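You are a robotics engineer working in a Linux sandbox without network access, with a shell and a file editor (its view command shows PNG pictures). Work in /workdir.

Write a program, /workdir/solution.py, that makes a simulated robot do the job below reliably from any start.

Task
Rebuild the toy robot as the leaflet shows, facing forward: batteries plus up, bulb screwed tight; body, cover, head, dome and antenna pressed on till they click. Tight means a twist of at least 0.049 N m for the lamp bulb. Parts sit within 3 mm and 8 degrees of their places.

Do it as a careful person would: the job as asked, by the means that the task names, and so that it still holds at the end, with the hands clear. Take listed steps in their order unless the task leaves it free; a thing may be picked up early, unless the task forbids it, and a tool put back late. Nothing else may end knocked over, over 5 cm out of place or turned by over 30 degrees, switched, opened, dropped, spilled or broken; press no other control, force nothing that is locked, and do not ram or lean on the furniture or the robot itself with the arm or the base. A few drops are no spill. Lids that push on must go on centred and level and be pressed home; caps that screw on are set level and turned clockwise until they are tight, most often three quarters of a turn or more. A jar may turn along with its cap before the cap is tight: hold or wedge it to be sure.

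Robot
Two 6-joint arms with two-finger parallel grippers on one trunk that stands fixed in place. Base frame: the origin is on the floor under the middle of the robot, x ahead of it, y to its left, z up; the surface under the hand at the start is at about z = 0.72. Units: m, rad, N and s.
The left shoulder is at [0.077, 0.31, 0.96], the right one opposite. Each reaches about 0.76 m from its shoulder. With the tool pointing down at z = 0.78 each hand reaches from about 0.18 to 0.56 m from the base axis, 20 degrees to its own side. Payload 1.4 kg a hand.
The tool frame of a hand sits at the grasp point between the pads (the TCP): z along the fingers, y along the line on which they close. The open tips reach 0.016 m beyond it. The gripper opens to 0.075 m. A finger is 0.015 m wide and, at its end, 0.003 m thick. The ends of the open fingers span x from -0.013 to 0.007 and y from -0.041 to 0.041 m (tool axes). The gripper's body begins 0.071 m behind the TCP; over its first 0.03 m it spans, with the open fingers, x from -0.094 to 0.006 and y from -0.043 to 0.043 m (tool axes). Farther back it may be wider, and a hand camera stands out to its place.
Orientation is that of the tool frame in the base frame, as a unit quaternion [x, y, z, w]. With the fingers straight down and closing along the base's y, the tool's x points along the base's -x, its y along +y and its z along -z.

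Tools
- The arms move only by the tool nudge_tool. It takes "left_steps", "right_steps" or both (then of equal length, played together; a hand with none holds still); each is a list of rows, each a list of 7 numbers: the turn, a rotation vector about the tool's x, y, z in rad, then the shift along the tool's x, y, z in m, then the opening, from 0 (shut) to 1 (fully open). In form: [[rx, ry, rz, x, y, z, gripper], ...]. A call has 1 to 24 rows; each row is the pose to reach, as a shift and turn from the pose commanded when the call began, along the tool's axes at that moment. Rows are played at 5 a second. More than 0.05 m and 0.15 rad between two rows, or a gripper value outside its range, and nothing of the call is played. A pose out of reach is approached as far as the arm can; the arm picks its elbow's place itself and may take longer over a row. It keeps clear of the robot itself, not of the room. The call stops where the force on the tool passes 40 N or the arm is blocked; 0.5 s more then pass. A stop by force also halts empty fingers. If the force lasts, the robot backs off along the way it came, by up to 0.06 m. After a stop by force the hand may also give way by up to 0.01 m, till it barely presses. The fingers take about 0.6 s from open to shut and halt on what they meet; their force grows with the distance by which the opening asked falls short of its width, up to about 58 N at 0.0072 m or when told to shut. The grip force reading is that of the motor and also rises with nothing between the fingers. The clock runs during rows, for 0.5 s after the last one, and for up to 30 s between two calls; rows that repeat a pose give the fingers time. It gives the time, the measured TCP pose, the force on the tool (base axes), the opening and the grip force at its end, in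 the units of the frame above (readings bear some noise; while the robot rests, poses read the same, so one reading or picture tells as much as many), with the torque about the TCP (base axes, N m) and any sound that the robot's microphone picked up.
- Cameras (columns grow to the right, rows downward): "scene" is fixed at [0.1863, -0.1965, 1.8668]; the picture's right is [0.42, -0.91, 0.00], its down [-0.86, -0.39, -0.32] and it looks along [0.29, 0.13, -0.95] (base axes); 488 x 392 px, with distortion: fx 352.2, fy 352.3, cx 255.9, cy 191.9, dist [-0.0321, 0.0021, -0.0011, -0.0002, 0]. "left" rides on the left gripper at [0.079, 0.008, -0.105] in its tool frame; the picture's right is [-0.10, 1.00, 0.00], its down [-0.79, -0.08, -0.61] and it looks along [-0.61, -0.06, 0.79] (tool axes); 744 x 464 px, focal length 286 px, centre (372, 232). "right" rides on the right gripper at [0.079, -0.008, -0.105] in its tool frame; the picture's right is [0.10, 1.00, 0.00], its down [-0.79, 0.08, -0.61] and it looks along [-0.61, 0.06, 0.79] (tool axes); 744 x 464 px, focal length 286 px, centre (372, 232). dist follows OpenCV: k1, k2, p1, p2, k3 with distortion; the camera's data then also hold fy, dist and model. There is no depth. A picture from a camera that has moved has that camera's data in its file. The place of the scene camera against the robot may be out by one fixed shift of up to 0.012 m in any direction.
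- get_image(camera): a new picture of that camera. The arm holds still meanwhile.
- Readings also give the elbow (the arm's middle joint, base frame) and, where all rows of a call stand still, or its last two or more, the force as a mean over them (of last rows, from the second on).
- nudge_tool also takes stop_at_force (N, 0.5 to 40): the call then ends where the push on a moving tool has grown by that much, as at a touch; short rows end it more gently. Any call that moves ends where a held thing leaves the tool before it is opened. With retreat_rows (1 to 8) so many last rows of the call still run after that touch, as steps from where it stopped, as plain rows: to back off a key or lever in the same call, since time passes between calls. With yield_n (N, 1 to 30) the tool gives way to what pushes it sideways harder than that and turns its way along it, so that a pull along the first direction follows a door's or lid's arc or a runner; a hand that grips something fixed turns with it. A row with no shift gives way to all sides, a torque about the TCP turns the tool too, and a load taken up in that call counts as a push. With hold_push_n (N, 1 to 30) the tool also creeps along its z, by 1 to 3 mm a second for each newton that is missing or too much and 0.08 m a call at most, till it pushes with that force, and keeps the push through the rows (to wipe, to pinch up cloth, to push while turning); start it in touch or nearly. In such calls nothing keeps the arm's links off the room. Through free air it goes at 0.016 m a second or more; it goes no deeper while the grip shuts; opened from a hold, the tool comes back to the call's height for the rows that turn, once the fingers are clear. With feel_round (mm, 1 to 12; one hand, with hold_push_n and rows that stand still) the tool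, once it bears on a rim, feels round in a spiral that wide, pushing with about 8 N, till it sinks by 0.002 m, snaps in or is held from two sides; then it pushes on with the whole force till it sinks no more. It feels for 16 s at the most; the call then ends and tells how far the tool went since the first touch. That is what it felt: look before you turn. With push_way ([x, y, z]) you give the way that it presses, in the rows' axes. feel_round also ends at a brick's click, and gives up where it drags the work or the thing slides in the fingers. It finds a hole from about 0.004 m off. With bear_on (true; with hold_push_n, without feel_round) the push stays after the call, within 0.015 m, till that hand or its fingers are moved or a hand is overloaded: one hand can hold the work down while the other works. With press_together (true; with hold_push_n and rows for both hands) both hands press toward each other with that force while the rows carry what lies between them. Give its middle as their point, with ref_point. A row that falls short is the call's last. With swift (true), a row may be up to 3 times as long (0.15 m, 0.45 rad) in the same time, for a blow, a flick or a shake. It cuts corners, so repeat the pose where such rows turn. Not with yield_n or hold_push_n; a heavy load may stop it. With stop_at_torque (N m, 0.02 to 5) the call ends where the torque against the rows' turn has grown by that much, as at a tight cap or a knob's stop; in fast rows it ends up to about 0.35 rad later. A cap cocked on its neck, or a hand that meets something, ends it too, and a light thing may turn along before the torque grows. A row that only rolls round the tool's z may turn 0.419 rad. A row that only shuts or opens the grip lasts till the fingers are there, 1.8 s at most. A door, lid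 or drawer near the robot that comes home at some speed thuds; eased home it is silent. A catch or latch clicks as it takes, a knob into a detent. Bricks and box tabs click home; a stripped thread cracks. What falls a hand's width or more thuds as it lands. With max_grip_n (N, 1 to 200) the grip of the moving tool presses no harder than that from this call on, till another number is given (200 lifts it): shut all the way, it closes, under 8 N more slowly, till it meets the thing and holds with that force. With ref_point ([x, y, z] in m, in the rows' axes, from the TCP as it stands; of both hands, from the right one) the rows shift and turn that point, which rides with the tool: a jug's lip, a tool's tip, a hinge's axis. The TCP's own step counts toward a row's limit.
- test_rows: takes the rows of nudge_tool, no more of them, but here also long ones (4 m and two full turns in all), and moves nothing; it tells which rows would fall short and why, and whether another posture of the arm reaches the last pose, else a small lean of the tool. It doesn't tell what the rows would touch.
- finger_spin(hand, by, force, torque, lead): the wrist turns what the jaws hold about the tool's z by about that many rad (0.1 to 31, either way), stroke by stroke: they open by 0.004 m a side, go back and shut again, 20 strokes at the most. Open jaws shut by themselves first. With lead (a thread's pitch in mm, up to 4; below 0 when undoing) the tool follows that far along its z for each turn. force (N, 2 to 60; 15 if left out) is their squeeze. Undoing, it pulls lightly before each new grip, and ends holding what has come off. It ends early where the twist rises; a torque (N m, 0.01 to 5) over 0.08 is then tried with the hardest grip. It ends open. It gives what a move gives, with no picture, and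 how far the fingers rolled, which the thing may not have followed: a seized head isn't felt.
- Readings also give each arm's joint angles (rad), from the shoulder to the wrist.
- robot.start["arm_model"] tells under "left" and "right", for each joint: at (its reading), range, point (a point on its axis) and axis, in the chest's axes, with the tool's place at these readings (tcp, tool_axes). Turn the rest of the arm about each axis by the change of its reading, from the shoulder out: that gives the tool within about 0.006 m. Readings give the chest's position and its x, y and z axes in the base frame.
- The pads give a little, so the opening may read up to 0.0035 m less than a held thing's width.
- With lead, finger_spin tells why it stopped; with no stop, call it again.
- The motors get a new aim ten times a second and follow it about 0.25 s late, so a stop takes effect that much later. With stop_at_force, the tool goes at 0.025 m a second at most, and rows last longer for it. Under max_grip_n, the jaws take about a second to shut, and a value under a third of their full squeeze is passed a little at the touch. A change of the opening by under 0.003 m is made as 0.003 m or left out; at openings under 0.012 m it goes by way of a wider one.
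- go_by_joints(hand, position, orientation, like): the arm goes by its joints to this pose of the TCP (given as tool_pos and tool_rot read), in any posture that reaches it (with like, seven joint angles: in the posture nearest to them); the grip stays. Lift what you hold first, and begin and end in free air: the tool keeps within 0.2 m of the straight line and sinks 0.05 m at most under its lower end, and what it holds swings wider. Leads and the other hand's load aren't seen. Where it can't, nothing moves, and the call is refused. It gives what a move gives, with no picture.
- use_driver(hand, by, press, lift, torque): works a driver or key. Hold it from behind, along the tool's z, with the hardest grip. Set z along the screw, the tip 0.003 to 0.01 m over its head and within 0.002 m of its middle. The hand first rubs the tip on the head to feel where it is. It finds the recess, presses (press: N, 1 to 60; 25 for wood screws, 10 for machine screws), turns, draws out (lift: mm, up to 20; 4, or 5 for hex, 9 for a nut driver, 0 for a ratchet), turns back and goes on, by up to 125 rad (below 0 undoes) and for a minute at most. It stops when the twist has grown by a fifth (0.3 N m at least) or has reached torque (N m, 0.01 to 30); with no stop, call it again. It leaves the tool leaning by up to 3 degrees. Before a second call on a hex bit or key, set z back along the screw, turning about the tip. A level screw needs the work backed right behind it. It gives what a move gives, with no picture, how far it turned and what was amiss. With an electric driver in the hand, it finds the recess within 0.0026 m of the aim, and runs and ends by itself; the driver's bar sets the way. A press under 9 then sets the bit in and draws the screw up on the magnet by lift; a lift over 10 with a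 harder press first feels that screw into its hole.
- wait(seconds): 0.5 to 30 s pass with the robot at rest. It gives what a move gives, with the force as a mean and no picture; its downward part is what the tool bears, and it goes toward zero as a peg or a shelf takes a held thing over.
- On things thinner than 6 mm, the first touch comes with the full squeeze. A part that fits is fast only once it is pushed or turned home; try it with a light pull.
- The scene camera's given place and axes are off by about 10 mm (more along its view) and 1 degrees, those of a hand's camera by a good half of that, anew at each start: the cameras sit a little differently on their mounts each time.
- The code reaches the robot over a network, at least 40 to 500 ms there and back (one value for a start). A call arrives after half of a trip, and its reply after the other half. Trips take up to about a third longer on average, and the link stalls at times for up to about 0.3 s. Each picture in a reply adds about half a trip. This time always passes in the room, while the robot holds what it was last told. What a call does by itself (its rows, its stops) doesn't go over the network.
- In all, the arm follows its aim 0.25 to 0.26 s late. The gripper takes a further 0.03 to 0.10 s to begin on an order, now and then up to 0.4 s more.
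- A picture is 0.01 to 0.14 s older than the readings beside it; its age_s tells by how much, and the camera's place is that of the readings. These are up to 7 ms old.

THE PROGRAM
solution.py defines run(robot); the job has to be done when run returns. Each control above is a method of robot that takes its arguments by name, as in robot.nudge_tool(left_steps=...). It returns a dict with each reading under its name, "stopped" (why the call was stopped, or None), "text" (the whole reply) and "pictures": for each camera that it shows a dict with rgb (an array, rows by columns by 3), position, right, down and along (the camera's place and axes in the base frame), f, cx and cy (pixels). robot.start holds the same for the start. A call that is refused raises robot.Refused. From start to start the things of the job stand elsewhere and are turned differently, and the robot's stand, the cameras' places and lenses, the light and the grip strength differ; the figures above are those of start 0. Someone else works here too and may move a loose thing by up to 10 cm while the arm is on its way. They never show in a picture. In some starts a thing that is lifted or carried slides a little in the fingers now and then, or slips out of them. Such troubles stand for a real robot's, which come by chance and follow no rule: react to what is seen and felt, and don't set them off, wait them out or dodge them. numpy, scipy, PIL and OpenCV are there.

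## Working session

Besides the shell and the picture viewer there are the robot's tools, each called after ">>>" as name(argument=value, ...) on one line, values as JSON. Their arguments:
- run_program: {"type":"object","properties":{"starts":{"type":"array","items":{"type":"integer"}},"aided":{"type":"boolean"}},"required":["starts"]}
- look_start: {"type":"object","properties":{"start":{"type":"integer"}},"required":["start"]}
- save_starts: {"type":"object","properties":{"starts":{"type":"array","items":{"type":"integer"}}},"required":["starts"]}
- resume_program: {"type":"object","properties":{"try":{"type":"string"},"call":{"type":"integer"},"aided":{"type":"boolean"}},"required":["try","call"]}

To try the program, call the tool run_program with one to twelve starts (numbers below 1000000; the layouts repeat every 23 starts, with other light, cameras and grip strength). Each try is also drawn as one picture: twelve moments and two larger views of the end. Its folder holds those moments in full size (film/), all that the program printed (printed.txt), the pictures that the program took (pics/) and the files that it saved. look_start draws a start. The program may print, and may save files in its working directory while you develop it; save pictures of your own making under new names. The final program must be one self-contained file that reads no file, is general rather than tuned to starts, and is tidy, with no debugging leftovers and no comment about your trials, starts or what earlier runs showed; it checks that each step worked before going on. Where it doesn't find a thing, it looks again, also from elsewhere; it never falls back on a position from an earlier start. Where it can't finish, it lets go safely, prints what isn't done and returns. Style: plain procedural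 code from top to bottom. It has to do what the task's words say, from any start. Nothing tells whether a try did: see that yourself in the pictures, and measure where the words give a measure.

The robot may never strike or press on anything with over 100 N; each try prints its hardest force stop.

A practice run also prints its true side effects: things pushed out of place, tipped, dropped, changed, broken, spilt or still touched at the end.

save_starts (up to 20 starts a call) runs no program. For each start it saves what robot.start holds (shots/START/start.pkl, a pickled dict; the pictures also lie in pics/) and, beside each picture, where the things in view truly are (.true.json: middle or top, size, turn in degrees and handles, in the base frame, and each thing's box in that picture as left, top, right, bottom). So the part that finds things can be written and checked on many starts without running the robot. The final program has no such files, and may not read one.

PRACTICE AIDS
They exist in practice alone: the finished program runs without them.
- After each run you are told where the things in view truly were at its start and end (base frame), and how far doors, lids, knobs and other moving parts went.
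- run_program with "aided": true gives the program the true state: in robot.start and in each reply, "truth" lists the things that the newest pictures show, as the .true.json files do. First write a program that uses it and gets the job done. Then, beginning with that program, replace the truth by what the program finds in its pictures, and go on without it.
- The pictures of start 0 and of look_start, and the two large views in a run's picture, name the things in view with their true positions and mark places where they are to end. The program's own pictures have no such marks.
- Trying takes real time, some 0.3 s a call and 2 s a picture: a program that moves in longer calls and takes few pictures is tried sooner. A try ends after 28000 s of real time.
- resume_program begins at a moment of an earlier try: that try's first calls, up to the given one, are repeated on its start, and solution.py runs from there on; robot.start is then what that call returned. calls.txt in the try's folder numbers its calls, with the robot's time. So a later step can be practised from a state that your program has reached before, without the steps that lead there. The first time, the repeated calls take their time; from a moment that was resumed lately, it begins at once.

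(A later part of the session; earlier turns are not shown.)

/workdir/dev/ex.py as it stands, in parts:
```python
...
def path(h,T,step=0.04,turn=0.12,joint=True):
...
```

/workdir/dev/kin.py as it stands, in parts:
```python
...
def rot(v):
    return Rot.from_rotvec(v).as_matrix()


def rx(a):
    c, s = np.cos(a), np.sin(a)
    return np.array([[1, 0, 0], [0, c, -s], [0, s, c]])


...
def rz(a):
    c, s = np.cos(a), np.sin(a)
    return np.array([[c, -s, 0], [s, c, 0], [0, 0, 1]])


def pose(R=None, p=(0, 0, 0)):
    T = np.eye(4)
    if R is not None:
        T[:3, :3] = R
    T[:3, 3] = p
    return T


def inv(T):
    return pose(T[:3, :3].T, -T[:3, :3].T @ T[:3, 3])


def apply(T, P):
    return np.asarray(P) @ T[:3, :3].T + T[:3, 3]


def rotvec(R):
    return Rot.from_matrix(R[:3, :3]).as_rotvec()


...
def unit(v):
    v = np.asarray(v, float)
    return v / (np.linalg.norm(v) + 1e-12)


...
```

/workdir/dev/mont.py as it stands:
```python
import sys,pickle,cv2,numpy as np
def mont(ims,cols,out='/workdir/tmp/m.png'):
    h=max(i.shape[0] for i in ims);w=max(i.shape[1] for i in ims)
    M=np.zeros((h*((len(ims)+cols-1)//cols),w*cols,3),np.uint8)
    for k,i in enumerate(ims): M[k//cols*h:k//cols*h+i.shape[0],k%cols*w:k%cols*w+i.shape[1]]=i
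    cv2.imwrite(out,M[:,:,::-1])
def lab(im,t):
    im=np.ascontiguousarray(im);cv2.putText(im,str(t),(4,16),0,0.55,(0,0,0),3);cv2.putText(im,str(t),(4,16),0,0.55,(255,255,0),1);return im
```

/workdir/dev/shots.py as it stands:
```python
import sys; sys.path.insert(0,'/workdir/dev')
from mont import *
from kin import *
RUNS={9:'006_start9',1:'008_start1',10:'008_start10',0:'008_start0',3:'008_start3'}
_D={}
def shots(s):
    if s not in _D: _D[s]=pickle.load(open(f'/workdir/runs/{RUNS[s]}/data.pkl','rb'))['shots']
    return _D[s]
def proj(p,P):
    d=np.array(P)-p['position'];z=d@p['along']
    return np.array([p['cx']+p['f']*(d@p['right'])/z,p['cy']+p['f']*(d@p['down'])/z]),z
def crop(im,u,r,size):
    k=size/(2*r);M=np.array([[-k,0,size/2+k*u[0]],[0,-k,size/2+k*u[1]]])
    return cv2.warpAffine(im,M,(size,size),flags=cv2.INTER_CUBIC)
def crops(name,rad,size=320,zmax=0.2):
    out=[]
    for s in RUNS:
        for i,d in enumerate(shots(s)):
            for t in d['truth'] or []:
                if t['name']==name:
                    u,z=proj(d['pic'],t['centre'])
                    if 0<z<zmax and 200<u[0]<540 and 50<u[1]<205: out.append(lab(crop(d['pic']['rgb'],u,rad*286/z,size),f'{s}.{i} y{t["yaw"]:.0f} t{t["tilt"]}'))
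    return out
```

View /workdir/tmp/m.png

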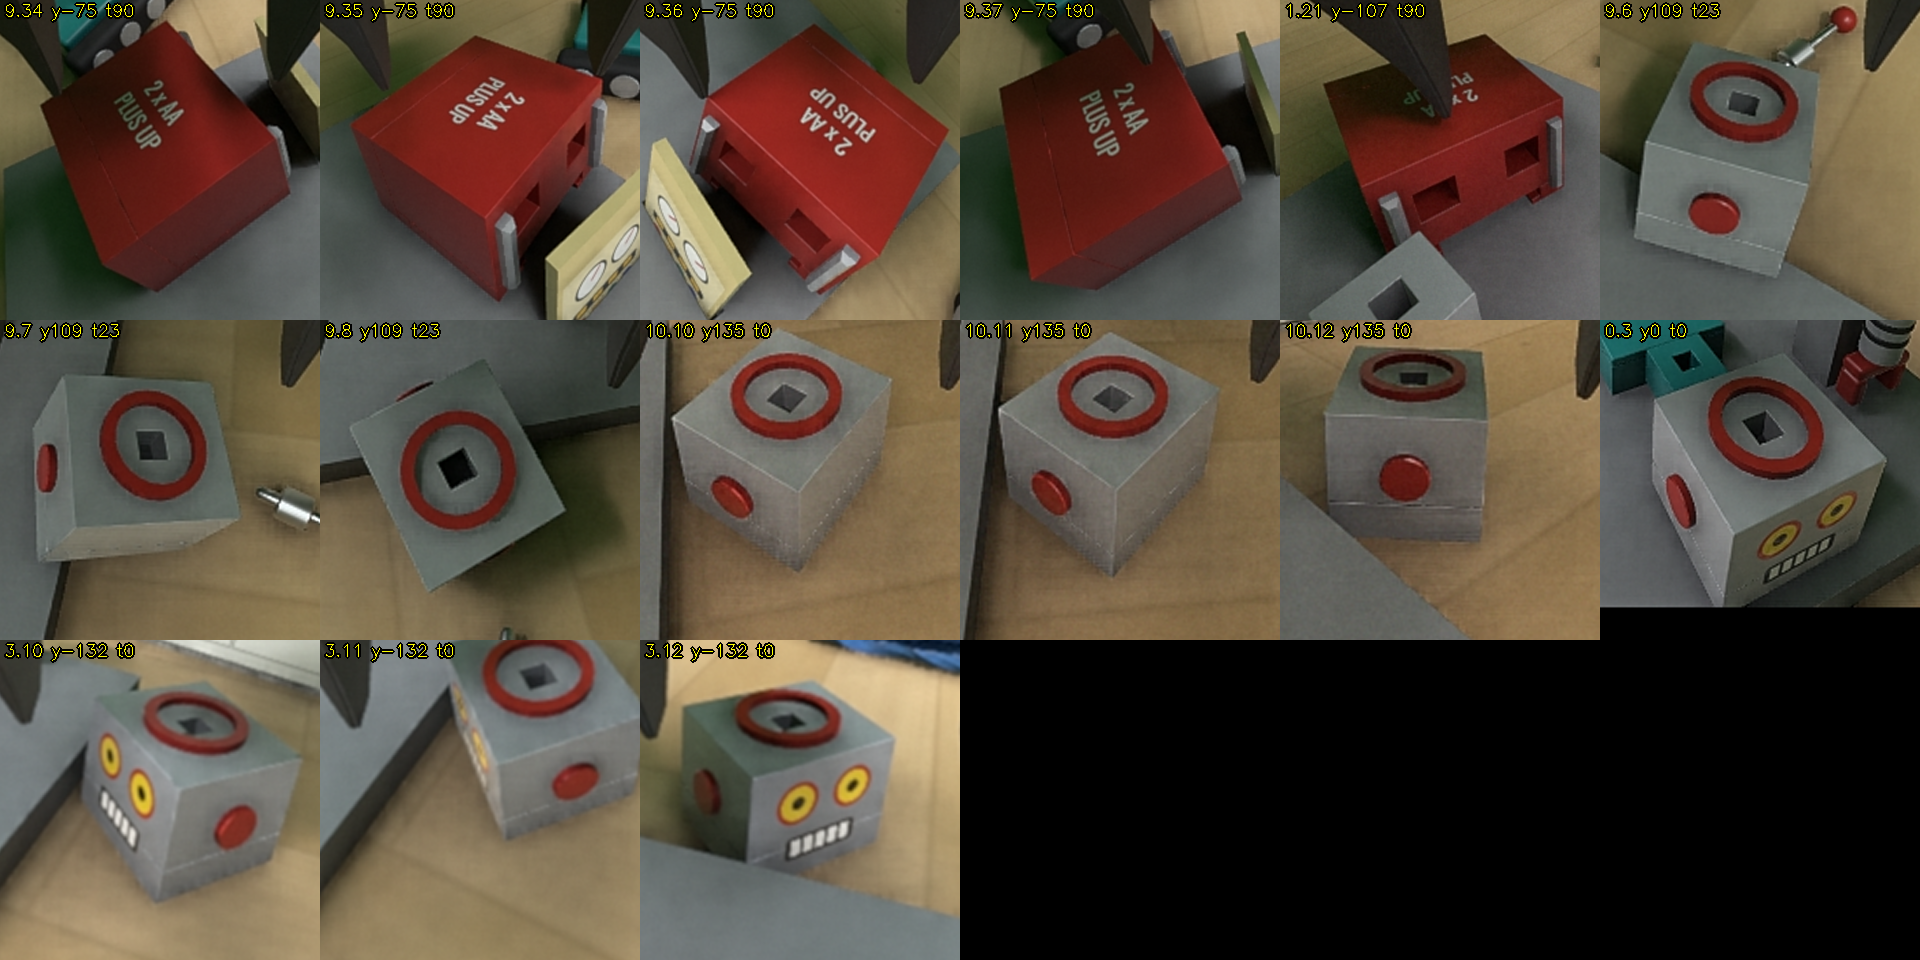

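```bash
cd /workdir; cat > dev/shape.py <<'E'
import itertools
import numpy as np
from scipy.spatial import ConvexHull
from kin import *

MM = 0.001


def block(x, y, z, colour, round_by=0.0, taper=(0, 0), **more):
    """A box given by its spans in mm, with rounded edges or with a bevel (width, height) at the top."""
    lo, hi = np.sort([x, y, z], 1).T.astype(float)
    signs = np.array(list(itertools.product((-1, 1), repeat=3)))
    points = (lo + hi) / 2 + signs * ((hi - lo) / 2 - round_by)
    if round_by:
        ways = np.array([unit(w) for w in itertools.product((0, 1, 2.5), repeat=3) if max(w) == 2.5])
        points = (points[:, None] + round_by * signs[:, None] * ways).reshape(-1, 3)
    if taper[0]:
        top = signs[:, 2] * np.sign(taper[1]) > 0
        points = np.vstack([points[~top], points[top] - [0, 0, taper[1]], points[top] - signs[top] * [taper[0], taper[0], 0]])
    return dict(points=points * MM, colour=colour, smooth=bool(round_by), **more)


def lathe(profile, colour, at=(0, 0, 0), axis=2, **more):
    """A turned solid from (radius, height) pairs in mm."""
    n = 32 if max(r for r, _ in profile) > 10 else 20
    a = np.arange(n) * 2 * np.pi / n
    points = np.vstack([np.c_[r * np.cos(a), r * np.sin(a), np.full(n, h)] for r, h in profile]) * [1 + 3.3 / n ** 2, 1 + 3.3 / n ** 2, 1]
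    return dict(points=(np.roll(points, axis + 1, 1) + at) * MM, colour=colour, smooth=False, **more)


def rod(radius, h0, h1, colour, **more):
    return lathe([(radius, h0), (radius, h1)], colour, **more)


def mark(axis, side, at, size, colour):
    """Paint or a hole's mouth on a face: a rectangle (two sizes) or a disc (a radius), in mm."""
    across = [i for i in range(3) if i != axis]
    if np.ndim(size):
        flat = np.array([(-1, -1), (1, -1), (1, 1), (-1, 1)]) * np.array(size) / 2
    else:
        a = np.arange(20) * np.pi / 10
        flat = size * np.c_[np.cos(a), np.sin(a)]
    outline = np.tile(np.array(at, float), (len(flat), 1))
    outline[:, across] += flat
    return dict(outline=outline * MM, normal=np.eye(3)[axis] * side, colour=colour)


def along_edge(a, b, step):
    n = max(1, int(round(np.linalg.norm(b - a) / step)))
    return a + (b - a) * ((np.arange(n) + 0.5) / n)[:, None], np.linalg.norm(b - a) / n


def hull_of(item):
    hull = ConvexHull(item['points'])
    _, first, face = np.unique(np.round(hull.equations * [1, 1, 1, 20], 4) + 0.0, axis=0, return_index=True, return_inverse=True)
    return hull, hull.equations[first], face.ravel()


def build(items, step=2.0, grain=3.0):
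    """Edge points, surface points and hiding solids of a part."""
    step, grain = step * MM, grain * MM
    rng = np.random.default_rng(0)
    edges, skin, solids = [], [], []
    for item in items:
        tint, trust = COLOURS.index(item['colour']), item.get('trust', 1.0)
        if 'outline' in item:
            ring, n = item['outline'], item['normal']
            for a, b in zip(ring, np.roll(ring, -1, 0)):
                P, length = along_edge(a, b, step)
                edges += [[*p, *unit(b - a), *n, *n, 1, trust * length / step, 0] for p in P]
            continue
        hull, planes, face = hull_of(item)
        V, clear = hull.points, item.get('clear', 0)
        if not clear and not item.get('hollow'):
            middle = V.mean(0)
            solids.append((planes, middle, np.linalg.norm(V - middle, axis=1).max()))
        for i, corners in enumerate(hull.simplices):
            n1 = planes[face[i], :3]
            for k, j in enumerate(hull.neighbors[i]):
                n2 = planes[face[j], :3]
                if j > i and n1 @ n2 < 0.9995:
                    a, b = V[np.delete(corners, k)]
                    P, length = along_edge(a, b, step)
                    sharp = n1 @ n2 < 0.75 and not item['smooth']
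                    edges += [[*p, *unit(b - a), *n1, *n2, sharp, trust * length / step, clear] for p in P]
            a, b, c = V[corners]
            count = int(np.linalg.norm(np.cross(b - a, c - a)) / 2 / grain ** 2 + rng.random())
            skin += [[*p, *n1, tint] for p in rng.dirichlet([1, 1, 1], count) @ V[corners]]
    edges, skin = np.array(edges, float), np.array(skin)
    for item in items:
        if 'outline' in item:
            ring = item['outline']
            side = np.cross(np.roll(ring, -1, 0) - ring, item['normal'])
            side *= np.sign(side[0] @ (ring.mean(0) - ring[0]))
            on = (np.abs((skin[:, :3] - ring[0]) @ item['normal']) < 0.6 * MM) & (skin[:, 3:6] @ item['normal'] > 0.9)
            on &= (skin[:, :3] @ side.T > (ring * side).sum(1)).all(1)
            skin[on, 6] = COLOURS.index(item['colour'])
    edges = edges[~buried(solids, edges[:, :3], 0.15 * MM)]
    skin = skin[~buried(solids, skin[:, :3] + 0.4 * MM * skin[:, 3:6], 0.0)]
    corners = np.vstack([item['points'] for item in items if 'points' in item])
    corners = corners[ConvexHull(corners).vertices]
    middle = (corners.min(0) + corners.max(0)) / 2
    return dict(edges=edges, skin=skin[rng.permutation(len(skin))], solids=solids, corners=corners, middle=middle,
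                radius=np.linalg.norm(corners - middle, axis=1).max())


def buried(solids, P, depth):
    inside = np.zeros(len(P), bool)
    for planes, _, _ in solids:
        inside |= (P @ planes[:, :3].T + planes[:, 3]).max(1) < -depth
    return inside


def hidden(solids, eye, P, grow=0.0):
    """Which points lie behind the solids as seen from the eye, all in the solids' frame."""
    ray = P - eye
    far = np.linalg.norm(ray, axis=1)
    ray = ray / far[:, None]
    out = np.zeros(len(P), bool)
    for planes, middle, radius in solids:
        to = middle - eye
        t = ray @ to
        near = np.flatnonzero((to @ to - t * t < (radius + grow) ** 2) & (t - radius < far) & ~out)
        if len(near):
            slope = ray[near] @ planes[:, :3].T
            t = -(planes[:, :3] @ eye + planes[:, 3] + 0.12 * MM - grow) / np.where(np.abs(slope) < 1e-9, 1e-9, slope)
            enter = np.where(slope < 0, t, 0).max(1)
            out[near] = enter < np.minimum(np.where(slope >= 0, t, 9).min(1), far[near] - 0.3 * MM)
    return out


COLOURS = ['any', 'grey', 'dark', 'red', 'teal', 'orange', 'yellow', 'green', 'cream', 'steel', 'glass', 'wood', 'foam']
E
cat > dev/see.py <<'E'
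import cv2
import numpy as np
from kin import *
from shape import *

WOOD_TINT = np.array([0.19, -0.42])


def chroma(rgb):
    L = np.log(rgb + 6.0)
    return L[..., 0] - L[..., 1], L[..., 2] - L[..., 1]


def ramp(x, zero, one):
    return np.clip((x - zero) / (one - zero), 0, 1)


def wood_balance(rgb):
    """The gains that give the table top its usual tint and brightness, or None if too little of it shows."""
    px = cv2.blur(rgb, (5, 5))[::5, ::5].reshape(-1, 3).astype(np.float32)
    u, v = chroma(px)
    wood = px[(u > 0.04) & (u < 0.42) & (v < -0.2) & (v > -0.8) & (px[:, 1] > 50)]
    if len(wood) < 0.08 * len(px):
        return None
    wood = wood[wood[:, 1] > np.percentile(wood[:, 1], 40)]
    gain = np.exp(WOOD_TINT - np.median(chroma(wood), 1))
    return np.array([gain[0], 1, gain[1]]) * 145 / np.median(wood[:, 1])


def colour_maps(image):
    u, v = chroma(image)
    light = image.max(2)
    neutral = ramp(u, 0.2, 0.1) * ramp(v - 0.55 * np.minimum(u, 0), -0.27, -0.14) * ramp(u, -0.9, -0.6) * ramp(v, 0.4, 0.25)
    wood = ramp(v - 0.55 * np.minimum(u, 0), -0.17, -0.3) * ramp(u, 0.55, 0.4) * ramp(v, -1.3, -0.9)
    maps = dict(
        any=np.full_like(u, 0.5), wood=wood,
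        grey=neutral * ramp(light, 25, 55), foam=neutral * ramp(light, 15, 35),
        dark=ramp(light, 85, 55) * ramp(np.abs(u), 0.9, 0.5),
        red=ramp(u, 0.4, 0.7) * ramp(v, -0.85, -0.5),
        teal=ramp(u, -0.45, -0.8) * ramp(v, -0.6, -0.35),
        orange=ramp(u, 0.3, 0.45) * ramp(v, -0.7, -1.0),
        yellow=ramp(u, 0.5, 0.35) * ramp(u, -0.3, -0.1) * ramp(v, -0.65, -0.9),
        green=ramp(u, -0.2, -0.45) * ramp(v, -0.25, -0.45),
        cream=ramp(u, 0.17, 0.09) * ramp(u, -0.4, -0.2) * ramp(v, -0.2, -0.35),
        steel=0.5 + 0.3 * neutral,
        glass=ramp(u, 0.14, 0.04) * ramp(v - 0.55 * np.minimum(u, 0), -0.36, -0.22))
    return np.stack([maps[c] for c in COLOURS]).astype(np.float32)


def make_view(pic, gain):
    image = pic['rgb'].astype(np.float32) * np.float32(gain)
    soft = cv2.GaussianBlur(image, (0, 0), 0.6)
    level = np.sqrt(cv2.GaussianBlur(soft, (0, 0), 2.0).clip(0) / 110 + 0.12)
    gx, gy = (cv2.Scharr(soft, -1, *d, scale=1 / 32) / level for d in ((1, 0), (0, 1)))
    R = Rot.from_matrix(np.array([pic['right'], pic['down'], pic['along']]).T).as_matrix()
    floor = max(1.6, 2.2 * float(np.percentile(np.linalg.norm(gx[::3, ::3], axis=2), 35)))
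    return dict(rgb=pic['rgb'], gx=gx, gy=gy, floor=floor, colours=colour_maps(soft), f=pic['f'],
                centre=np.array([pic['cx'], pic['cy']]) - 0.5, size=np.array(image.shape[1::-1]), read=pose(R, pic['position']), screens=[])


def project(view, P):
    return view['centre'] + view['f'] * P[..., :2] / np.maximum(P[..., 2:], 0.01)


def in_sight(view, model, T, P, others):
    """Which points of a model (at T in the camera's frame) are in the picture and not hidden."""
    Q = apply(T, P)
    uv = project(view, Q)
    ok = (Q[:, 2] > 0.02) & (uv > 3).all(1) & (uv < view['size'] - 4).all(1)
    for solids, U, grow in [(model['solids'], T, 0.0)] + [(m['solids'], U, g) for m, U, g in list(others) + view['screens']]:
        back = inv(U)
        ok[ok] = ~hidden(solids, back[:3, 3], apply(back, Q[ok]), grow)
    return ok


def outline(view, model, T, others=()):
    """The edge points that show: places in the model, normals in the picture and weights."""
    E = model['edges']
    eye = inv(T)[:3, 3]
    ray = eye - E[:, :3]
    ray /= np.linalg.norm(ray, axis=1)[:, None]
    a, b = (ray * E[:, 6:9]).sum(1), (ray * E[:, 9:12]).sum(1)
    rim = a * b < 0
    sharp = E[:, 12] > 0
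    keep = np.where(sharp, (np.maximum(a, b) > 0.12) & ((a + b > 0.3) | rim) | (E[:, 14] > 0), rim)
    E, ray, rim, sharp = E[keep], ray[keep], rim[keep], sharp[keep]
    ok = in_sight(view, model, T, E[:, :3], others)
    E, ray, rim, sharp = E[ok], ray[ok], rim[ok], sharp[ok]
    Q = apply(T, E[:, :3])
    across = np.cross(E[:, 3:6], ray)
    out = E[:, 6:9] + E[:, 9:12]
    normal = np.where(sharp[:, None], across, out - ray * (out * ray).sum(1)[:, None]) @ T[:3, :3].T
    normal = normal[:, :2] / (np.linalg.norm(normal[:, :2], axis=1)[:, None] + 1e-9)
    return E[:, :3], normal, E[:, 13] * np.linalg.norm(across, axis=1) * np.minimum(1, 0.16 / Q[:, 2])


def edge_strength(view, gn, gt):
    g = np.maximum(np.sqrt(np.maximum((gn * gn).sum(-1) - 2 * (gt * gt).sum(-1), 0)) - 0.7 * view['floor'], 0)
    return g / (g + 2.0 * view['floor'])


def scan(view, uv, normal, reach):
    """The strongest picture edges along each normal: offsets in pixels and strengths."""
    s = np.arange(-reach, reach + 0.1, 0.5)
    tangent = normal[:, ::-1] * [1, -1]
    gx = gy = 0
    for shift in (-1.2, 0, 1.2):
        at = (uv[:, None] + shift * tangent[:, None] + s[:, None] * normal[:, None]).astype(np.float32)
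        gx = gx + cv2.remap(view['gx'], at, None, cv2.INTER_CUBIC) / 3
        gy = gy + cv2.remap(view['gy'], at, None, cv2.INTER_CUBIC) / 3
    n = normal[:, None, None].astype(np.float32)
    gn, gt = gx * n[..., 0] + gy * n[..., 1], gx * n[..., 1] - gy * n[..., 0]
    g = np.linalg.norm(gn, axis=2)
    left, mid, right = g[:, :-2], g[:, 1:-1], g[:, 2:]
    strength = edge_strength(view, gn, gt)[:, 1:-1] * ((mid > left) & (mid >= right))
    strength *= np.minimum(1, 2.5 * mid / (cv2.dilate(g, np.ones((1, 11), np.uint8))[:, 1:-1] + 1e-6)) ** 2
    offset = s[1:-1] + 0.25 * (left - right) / np.minimum(left - 2 * mid + right, -1e-6)
    best = np.argsort(-strength, 1)[:, :4]
    strength = np.take_along_axis(strength, best, 1)
    return np.where(strength > 0, np.take_along_axis(offset, best, 1), 99), strength


def twist(d):
    return pose(rot(d[:3]), d[3:])


def untwist(T):
    return np.r_[rotvec(T), T[:3, 3]]


def adjoint(T):
    R, (x, y, z) = T[:3, :3], T[:3, 3]
    return np.block([[R, np.zeros((3, 3))], [np.array([[0, -z, y], [z, 0, -x], [-y, x, 0]]) @ R, R]])


def chain_pose(poses, links):
    """The product of (key, inverted) links, and how a small move of each link shows at its end."""
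    T, slopes = np.eye(4), []
    for key, inverted in reversed(links):
        if inverted:
            T = inv(poses[key]) @ T
            slopes.append((key, -adjoint(inv(T))))
        else:
            slopes.append((key, adjoint(inv(T))))
            T = poses[key] @ T
    return T, slopes


def adjust(poses, sights, ties, spreads=(4, 2, 1, 0.7)):
    """Moves the poses till the models' edges lie on the pictures' edges.

    A sight is (view, model, links from the camera to the model, further screens); a tie is (links, expected pose, 6 x 6 weight).
    Gives the new poses, each sight's share of edges found, and the covariance by key.
    """
    poses = dict(poses)
    index = {key: slice(6 * i, 6 * i + 6) for i, key in enumerate(poses)}
    n = 6 * len(poses)
    for spread in spreads:
        placed = [chain_pose(poses, links) for _, _, links, _ in sights]
        rows = []
        for (view, model, _, screens), (T, slopes) in zip(sights, placed):
            others = [(m, U, 0.6 * MM) for (v, m, _, _), (U, _) in zip(sights, placed) if v is view and U is not T]
            P, normal, weight = outline(view, model, T, others + list(screens))
            J = np.zeros((len(P), n))
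            if len(P) < 4:
                rows.append((J[:0], np.zeros((0, 4)), np.zeros((0, 4)), weight[:0]))
                continue
            Q = apply(T, P)
            pull = view['f'] / Q[:, 2:] * np.c_[normal, -(normal * Q[:, :2]).sum(1) / Q[:, 2]] @ T[:3, :3]
            for key, slope in slopes:
                J[:, index[key]] += np.c_[np.cross(P, pull), pull] @ slope
            rows.append((J, *scan(view, project(view, Q), normal, 2.5 * spread + 1.5), weight))
        J, offset, strength, weight = (np.concatenate(c) for c in zip(*rows))
        H0, b0 = np.eye(n) * 1e-3, np.zeros(n)
        for links, expected, W in ties:
            T, slopes = chain_pose(poses, links)
            A = np.zeros((6, n))
            for key, slope in slopes:
                A[:, index[key]] += slope
            A = W @ A
            H0 += A.T @ A
            b0 += A.T @ W @ untwist(inv(T) @ expected)
        d = np.zeros(n)
        for sigma in np.array([1, 1, 0.85, 0.7, 0.7]) * spread:
            miss = offset - (J @ d)[:, None]
            like = strength * np.exp(-0.5 * (miss / sigma) ** 2)
            total = like.sum(1) + 1e-9
            w = weight * total / (total + 0.15) * 0.5 / sigma ** 2
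            H = H0 + J.T @ (J * w[:, None])
            d = np.linalg.solve(H, b0 + J.T @ (w * (like * offset).sum(1) / total))
        for key in poses:
            poses[key] = poses[key] @ twist(d[index[key]])
    hit = (np.minimum(1, 2.2 * strength) * np.exp(-0.5 * ((offset - (J @ d)[:, None]) / 0.8) ** 2)).max(1, initial=0) * weight
    ends = np.cumsum([0] + [len(r[3]) for r in rows])
    found = [(hit[a:b].sum() / (weight[a:b].sum() + 2), weight[a:b].sum()) for a, b in zip(ends, ends[1:])]
    C = np.linalg.inv(H)
    return poses, found, {key: C[i, i] for key, i in index.items()}


def firmness(turn, shift):
    return np.diag(1 / np.r_[np.radians(turn) * np.ones(3), np.array(shift) * MM * np.ones(3)])


def skin_points(view, model, T, others=(), most=400):
    K = model['skin']
    ray = inv(T)[:3, 3] - K[:, :3]
    facing = (ray * K[:, 3:6]).sum(1) / np.linalg.norm(ray, axis=1)
    keep = np.flatnonzero((facing > 0.2) & (K[:, 6] > 0))[:most]
    keep = keep[in_sight(view, model, T, K[keep, :3], others)]
    tint = K[keep, 6].astype(int)
    return K[keep, :3], tint, facing[keep] / np.sqrt(np.bincount(tint, minlength=1)[tint] + 4)


def colour_match(view, model, T, others=()):
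    P, tint, weight = skin_points(view, model, T, others)
    u, v = np.round(project(view, apply(T, P))).astype(int).T
    return float(view['colours'][tint, v, u] @ weight / (weight.sum() + 0.1))


def coarse_maps(view):
    """Half-size maps of edges in eight directions and of the colours, widened so that near misses still count."""
    if 'coarse' not in view:
        maps = []
        for a in np.arange(8) * np.pi / 8:
            c, s = np.float32(np.cos(a)), np.float32(np.sin(a))
            m = edge_strength(view, view['gx'] * c + view['gy'] * s, view['gx'] * s - view['gy'] * c)
            m = cv2.GaussianBlur(cv2.dilate(m, np.ones((3, 3), np.uint8)), (0, 0), 1.0)
            maps.append(m - 0.5 * cv2.blur(m, (15, 15)))
        maps += [cv2.GaussianBlur(m, (0, 0), 0.8) for m in view['colours']]
        view['coarse'] = np.pad(np.stack(maps)[:, ::2, ::2], ((0, 0), (PAD, PAD), (PAD, PAD)))
    return view['coarse']


PAD = 40


def slide(view, model, T, reach, others=(), peaks=1):
    """Slides the model over the picture by up to reach pixels; gives the best (score, pose) pairs."""
    P, normal, weight = outline(view, model, T, others)
    K, tint, share = skin_points(view, model, T, others, 160)
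    if len(P) < 8:
        return []
    few = slice(None, None, len(P) // 220 + 1)
    P, normal, weight = P[few], normal[few], weight[few]
    layer = np.r_[np.round(np.arctan2(normal[:, 1], normal[:, 0]) * 8 / np.pi).astype(int) % 8, 8 + tint]
    weight = np.r_[1.3 * weight / (weight.sum() + 3), 0.5 * share / (share.sum() + 0.1)].astype(np.float32)
    r = min(PAD - 1, int(reach / 2))
    u, v = np.round(project(view, apply(T, np.vstack([P, K]))) / 2).astype(int).T + PAD - r
    windows = np.lib.stride_tricks.sliding_window_view(coarse_maps(view), (2 * r + 1,) * 2, (1, 2))
    score = np.tensordot(weight, windows[layer, v, u], 1)
    top = np.argwhere(score >= cv2.dilate(score, np.ones((5, 5), np.uint8)))
    middle = apply(T, model['middle'])
    out = []
    for i, j in top[np.argsort(-score[tuple(top.T)])[:peaks]]:
        move = np.r_[2 * (np.array([j, i]) - r) * middle[2] / view['f'], 0]
        out.append((float(score[i, j]), pose(None, move) @ T))
    return out


def fit(view, model, T, others=(), turn=8, shift=15, spreads=(3, 2, 1.2, 0.8)):
    """Fits one model to one picture; gives its pose in the camera's frame, the shares of edges and colours that agree, and how much shows."""
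    mid = pose(None, model['middle'])
    tie = ([('it', False)], T, firmness(turn, shift) @ adjoint(inv(mid)))
    poses, found, _ = adjust({'it': T}, [(view, model, [('it', False)], others)], [tie], spreads)
    return poses['it'], found[0][0], colour_match(view, model, poses['it'], others), found[0][1]
E
cat > dev/pm.py <<'E'
"""parametric models for measuring"""
from shape import *
P=dict(
 base=dict(hx=42,hy=48,h0=5,h1=30,hr=3,tx=59,ti=42,ty=58,tz=26,tr=7,wy=14,wy2=42,wz=13,wr=8,lx=26,lz=18,lr=5.5,px=18,pw=4,py=0,tw=1.2,th=3),
 leg=dict(hole=9.5,s=7,sw=3,sz=25,sd=10),
 body=dict(h=70,yb=26,yf=-26.5,wx=18,wy=4,ww=16,tx0=32,tx1=37,ty=15,tyc=0,rx=21,sy0=-23.5,sy1=-18.5,sx=25.5),
 cover=dict(x=39,y=26,h=22,ey=12,e0=0,e1=18,hx=53,hw=9.5,pw=5,lx=13,lz=12,lr=3,tw=1.2,th=3),
 head=dict(x=25,y=22,h=40,ro=16.5,ri=13,sock=9,er=7,ez=22,ex=12,eyz=26,eyr=6.5,mw=26,mh=8,mz=10),
 arm=dict(x0=-10,x1=30,y=9,z0=66,tr=3,ax=21,ar=7,a0=16,cw=5,cy=13,c1=18,s0=28,sd=7,sw=3),
 panel=dict(dx=11,dz=43,dr=9,bz=27,bw=40,bh=7),
 battery=dict(r=7,g=35,h=47.5,nr=2.7),
 bulb=dict(r=7.5,s=9,sr=4,a=11,b=24,rt=3.5,rb=5),
 dome=dict(r=20,h=25,rt=14,ht=31,br=6,ri=18),
 antenna=dict(pr=2.2,c0=8,c1=19,cr=5,sr=2,br=6),
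)
def items(n,p):
    g=type('G',(),p)
    if n=='base':
        L=[block((-g.hx,g.hx),(-g.hy,g.hy),(g.h0,g.h1),'teal',g.hr)]
        for s in (-1,1):
            L+=[block((s*g.ti,s*g.tx),(-g.ty,g.ty),(0,g.tz),'dark',g.tr),block((s*g.px-g.pw,s*g.px+g.pw),(g.py-g.pw,g.py+g.pw),(g.h1,94),'steel',taper=(g.tw,g.th)),
                mark(1,-1,(s*g.lx,-g.hy-1,g.lz),g.lr,'yellow')]
            L+=[mark(0,s,(s*60,y,g.wz),g.wr,'grey') for y in (-g.wy2,-g.wy,g.wy,g.wy2)]
        return L
    if n=='leg':
        L=[block((-13,13),(-15,15),(0,50),'grey'),mark(2,1,(0,0,50),(g.hole,g.hole),'any'),mark(2,-1,(0,0,0),(g.hole,g.hole),'any')]
        for s in (-1,1):
            for k in (-1,0,1):
                z=g.sz+k*g.s
                L+=[mark(1,s,(0,15*s,z),(26,g.sw),'dark')]+[mark(0,s,(13*s,t*(15-g.sd/2),z),(g.sd,g.sw),'dark') for t in (-1,1)]
        return L
    if n=='body':
        L=[block((-39,39),(g.yf,g.yb),(0,g.h),'red')]
        for s in (-1,1):
            L+=[mark(2,1,(s*g.wx,g.wy,g.h),(g.ww,g.ww),'red'),block((s*g.tx0,s*g.tx1),(g.tyc-g.ty,g.tyc+g.ty),(g.h,75),'grey',taper=(1.2,2.5)),mark(2,-1,(s*18,0,0),(9.5,9.5),'any')]
        return L
    if n=='cover':
        L=[block((-g.x,g.x),(-g.y,g.y),(0,g.h),'teal'),block((-g.pw,g.pw),(-g.pw,g.pw),(g.h,30),'steel',taper=(g.tw,g.th))]
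        for s in (-1,1): L+=[block((s*g.x,s*63),(-g.ey,g.ey),(g.e0,g.e1),'teal'),mark(2,1,(s*g.hx,0,g.e1),(g.hw,g.hw),'any')]
        return L+[mark(1,-1,(k*g.lx,-g.y-0.5,g.lz),g.lr,'yellow') for k in (-1,0,1)]
    if n=='head':
        L=[block((-g.x,g.x),(-g.y,g.y),(0,g.h),'grey'),rod(g.ro,g.h,43,'red',hollow=True),mark(2,1,(0,0,43),g.ri,'grey'),mark(2,1,(0,0,g.h),(g.sock,g.sock),'any'),
           mark(1,-1,(0,-g.y,g.mz),(g.mw,g.mh),'any'),mark(2,-1,(0,0,0),(11.5,11.5),'any')]
        for s in (-1,1): L+=[rod(g.er,s*g.x,s*28,'red',at=(0,0,g.ez),axis=0),mark(1,-1,(s*g.ex,-g.y,g.eyz),g.eyr,'yellow')]
        return L
    if n=='arm':
        L=[block((g.x0,g.x1),(-g.y,g.y),(g.z0,76),'grey',g.tr),rod(g.ar,g.a0,g.z0,'grey',at=(g.ax,0,0)),block((g.ax-g.cw,g.ax+g.cw),(-g.cy,g.cy),(0,g.c1),'red',2)]
        return L+[rod(g.ar+.3,g.s0+k*g.sd,g.s0+k*g.sd+g.sw,'dark',at=(g.ax,0,0)) for k in range(3)]
    if n=='panel':
        return [block((-25,25),(-2,2),(0,61),'cream'),mark(1,-1,(0,-2,g.bz),(g.bw,g.bh),'any')]+[mark(1,-1,(s*g.dx,-2,g.dz),g.dr,'grey') for s in (-1,1)]
    if n=='battery': return [rod(g.r,0,g.g,'green'),rod(g.r,g.g,g.h,'steel'),rod(g.nr,g.h,49,'steel')]
    if n=='bulb': return [rod(g.sr,0,g.s,'any'),lathe([(g.rb,g.s),(g.r,g.a),(g.r,g.b),(g.rt,29)],'orange')]
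    if n=='dome': return [lathe([(g.r,0),(g.r,g.h),(g.rt,g.ht)],'glass',clear=1),mark(2,-1,(0,0,0),g.ri,'glass'),rod(g.br,g.ht,39,'red')]
    if n=='antenna':
        a=np.linspace(0.2,np.pi-0.2,9)
        return [rod(g.pr,0,g.c0,'steel'),rod(g.cr,g.c0,g.c1,'steel'),rod(g.sr,g.c1,37,'steel'),lathe(list(zip(g.br*np.sin(a),42-g.br*np.cos(a))),'red')]
TRUE={'track base':'base','robot leg':'leg','robot body':'body','shoulder cover':'cover','robot head':'head','robot arm':'arm','dial panel':'panel','battery':'battery','lamp bulb':'bulb','lamp dome':'dome','antenna':'antenna'}
E
python3 - <<'E'
import sys; sys.path.insert(0,'/workdir/dev')
from shots import *
a=crops('robot arm',0.055,zmax=0.22)[:8]+crops('lamp bulb',0.025)[2:8]+crops('lamp dome',0.035)[3:11]+crops('antenna',0.035)[2:6]+crops('dial panel',0.04)[4:8]
mont(a,6)
E
```

```text
(no output)
```

View /workdir/tmp/m.png

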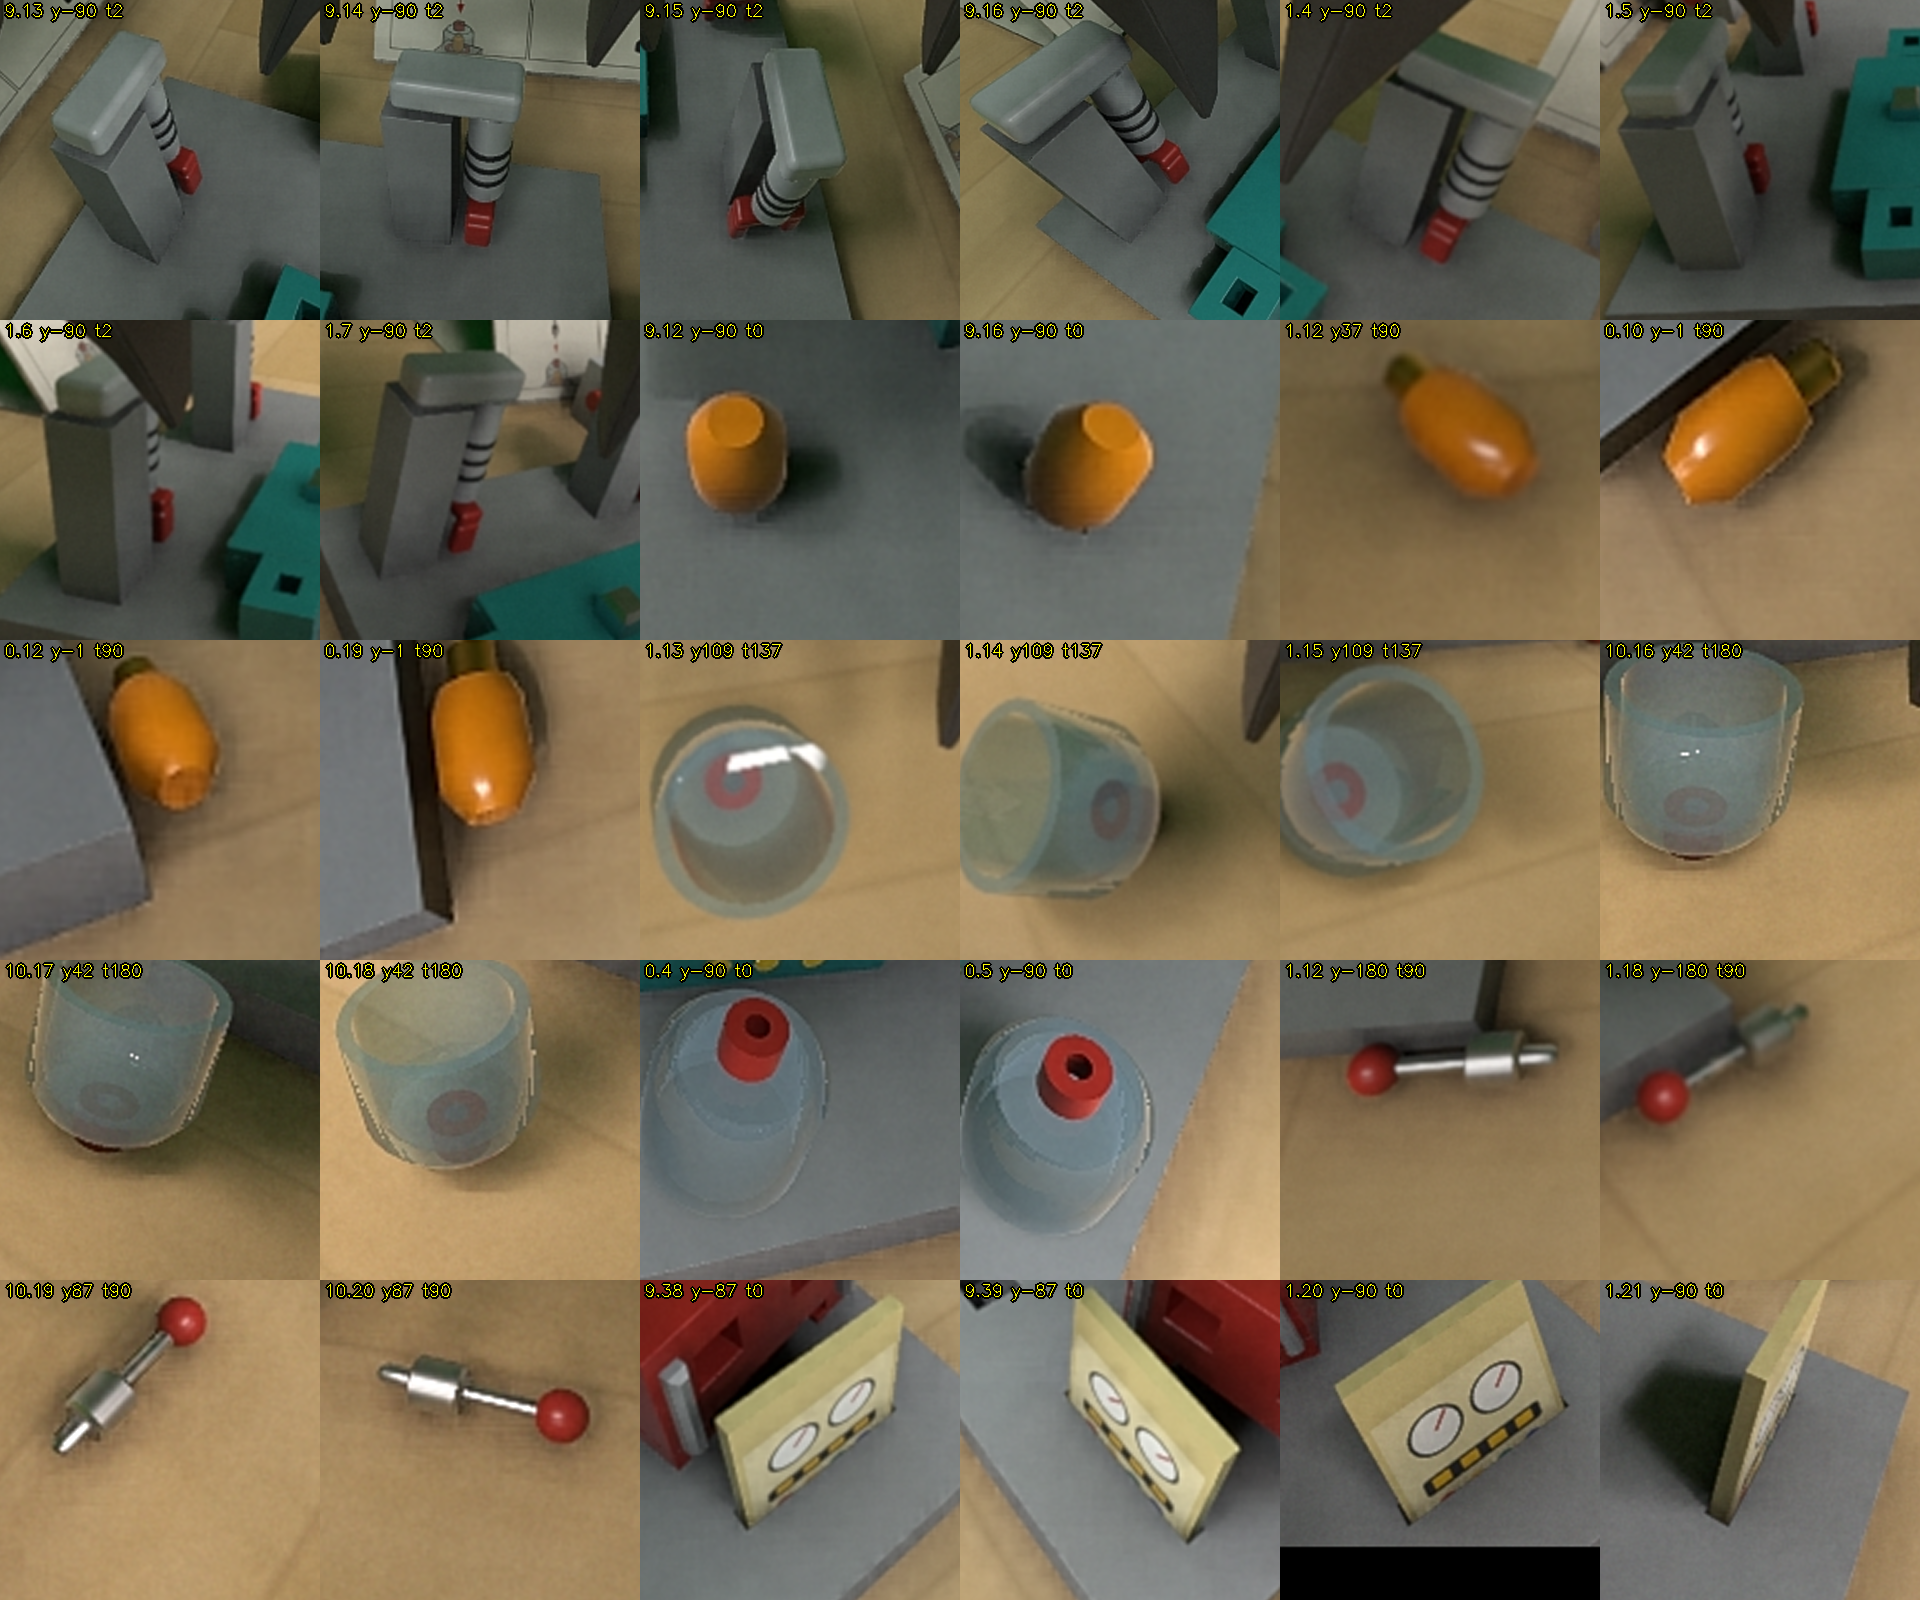

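```bash
cd /workdir; cat > dev/meas.py <<'E'
import sys; sys.path.insert(0,'/workdir/dev')
from shots import *
from see import *
import pm, time, json, os
np.set_printoptions(precision=2,suppress=True,linewidth=170)
if os.path.exists('/workdir/dev/params.json'):
    for n,p in json.load(open('/workdir/dev/params.json')).items(): pm.P[n].update({k:v for k,v in p.items() if k in pm.P[n]})
_V={}
def view_of(s,i):
    if (s,i) not in _V:
        if len(_V)>30: _V.clear()
        d=shots(s)[i]
        gs=[g for g in (wood_balance(e['pic']['rgb']) for e in shots(s)[max(0,i-2):i+3] if e['cam']==d['cam']) if g is not None]
        _V[s,i]=make_view(d['pic'],np.median(gs,0))
    return _V[s,i]
def guesses(n,m,t):
    y,k=np.radians(t['yaw']),np.radians(t['tilt'])
    if t['tilt']<5: Rs=[rz(y)]
    elif n=='body': Rs=[rz(y)@rx(np.pi/2)]
    elif n=='head' and t['tilt']<50: Rs=[rot(k*np.array([np.cos(a),np.sin(a),0]))@rz(y) for a in np.arange(8)*np.pi/4]
    elif n in('leg','head'): Rs=[rz(y+a)@rx(k)@rz(b) for a in np.arange(4)*np.pi/2 for b in np.arange(4 if n=='head' else 2)*np.pi/2]
    else: Rs=[rz(a)@rx(k) for a in np.arange(18)*np.pi/9]
    return [pose(R,t['centre']-R@m['middle']) for R in Rs]
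def draw(view,items,size=380,rad=None,txt=''):
    m,T=items[0]
    c=apply(T,m['middle']);u=project(view,c);r=(rad or m['radius']*1.05)*view['f']/c[2]
    im=crop(view['rgb'],u,r,size);k=size/(2*r)
    for m,T in items:
        P,nn,w=outline(view,m,T,[(a,b,0.0) for a,b in items if b is not T])
        for p in project(view,apply(T,P)):
            cv2.circle(im,tuple(np.round((size/2-k*(p-u))*8).astype(int).tolist()),8,(0,255,255),-1,cv2.LINE_AA,3)
    return lab(im,txt)
def collect(n,zmax=0.21):
    m=build(pm.items(n,pm.P[n]));out=[]
    for s in RUNS:
        for i,d in enumerate(shots(s)):
            for t in d['truth'] or []:
                if pm.TRUE.get(t['name'])!=n: continue
                u,z=proj(d['pic'],t['centre'])
                if not(0<z<zmax and 60<u[0]<680 and 35<u[1]<200): continue
                v=view_of(s,i)
                c=sorted((r for G in guesses(n,m,t) for r in slide(v,m,inv(v['read'])@G,40,peaks=2)),key=lambda r:-r[0])[:3]
                if not c: continue
                f=max((fit(v,m,T,turn=5,shift=8) for _,T in c),key=lambda f:f[1]+0.5*f[2])
                out.append(dict(s=s,i=i,t=t,T=f[0],e=f[1],c=f[2],w=f[3]))
    return m,out
def resid(v,m,T):
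    P,nn,w=outline(v,m,T);uv=project(v,apply(T,P))
    o,st=scan(v,uv,nn,5)
    return (np.minimum(1,2.2*st)*np.exp(-0.5*(o/1.0)**2)).max(1)@w/w.sum()
def tune(n,F,keys=None,steps=(1.5,0.7,0.3)):
    p=pm.P[n]
    def val(q):
        m=build(pm.items(n,q),grain=8); return np.mean([resid(view_of(f['s'],f['i']),m,f['T']) for f in F])
    for st in steps:
        best=val(p)
        for k in keys or list(p):
            for sg in (1,-1):
                ok=False
                for _ in range(4):
                    q=dict(p);q[k]=round(p[k]+sg*st,2)
                    try: x=val(q)
                    except Exception: break
                    if x>best+3e-4: best=x;p[k]=q[k];ok=True
                    else: break
                if ok: break
        m=build(pm.items(n,p))
        for f in F: f['T'],f['e'],f['c'],f['w']=fit(view_of(f['s'],f['i']),m,f['T'],spreads=(2,1.2,0.8))
    print(n,round(best,3),p)
    json.dump(pm.P,open('/workdir/dev/params.json','w'))
    return m
def show(m,F,k=5): return [draw(view_of(f['s'],f['i']),[(m,f['T'])],txt='%d.%d e%.2f c%.2f'%(f['s'],f['i'],f['e'],f['c'])) for f in F[:k]]
E
cat > tmp/t.py <<'E'
import sys; sys.path.insert(0,'/workdir/dev')
from meas import *
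ims=[]
for n in ('base','cover','body','head'):
    t=time.time();m,F=collect(n,0.23 if n in('base','body') else 0.2);print(n,len(F),len(m['edges']),time.time()-t,[round(f['e'],2) for f in F])
    F.sort(key=lambda f:-f['e']);ims+=show(m,F[::2])
mont(ims,5)
E
python3 tmp/t.py
```

```text
base 29 5864 6.259698867797852 [np.float64(0.51), np.float64(0.42), np.float64(0.42), np.float64(0.48), np.float64(0.53), np.float64(0.49), np.float64(0.58), np.float64(0.57), np.float64(0.59), np.float64(0.51), np.float64(0.6), np.float64(0.52), np.float64(0.52), np.float64(0.46), np.float64(0.51), np.float64(0.53), np.float64(0.51), np.float64(0.43), np.float64(0.33), np.float64(0.51), np.float64(0.51), np.float64(0.46), np.float64(0.49), np.float64(0.46), np.float64(0.53), np.float64(0.58), np.float64(0.47), np.float64(0.57), np.float64(0.43)]
cover 17 744 2.71596097946167 [np.float64(0.49), np.float64(0.49), np.float64(0.6), np.float64(0.53), np.float64(0.66), np.float64(0.51), np.float64(0.34), np.float64(0.58), np.float64(0.32), np.float64(0.41), np.float64(0.5), np.float64(0.49), np.float64(0.48), np.float64(0.55), np.float64(0.39), np.float64(0.56), np.float64(0.42)]
body 25 724 3.815826177597046 [np.float64(0.71), np.float64(0.75), np.float64(0.87), np.float64(0.73), np.float64(0.7), np.float64(0.82), np.float64(0.64), np.float64(0.71), np.float64(0.45), np.float64(0.69), np.float64(0.65), np.float64(0.65), np.float64(0.6), np.float64(0.64), np.float64(0.88), np.float64(0.86), np.float64(0.68), np.float64(0.75), np.float64(0.84), np.float64(0.4), np.float64(0.28), np.float64(0.88), np.float64(0.54), np.float64(0.7), np.float64(0.39)]
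head 15 734 2.4403345584869385 [np.float64(0.86), np.float64(0.83), np.float64(0.72), np.float64(0.85), np.float64(0.77), np.float64(0.82), np.float64(0.83), np.float64(0.84), np.float64(0.83), np.float64(0.83), np.float64(0.84), np.float64(0.72), np.float64(0.77), np.float64(0.69), np.float64(0.7)]
```

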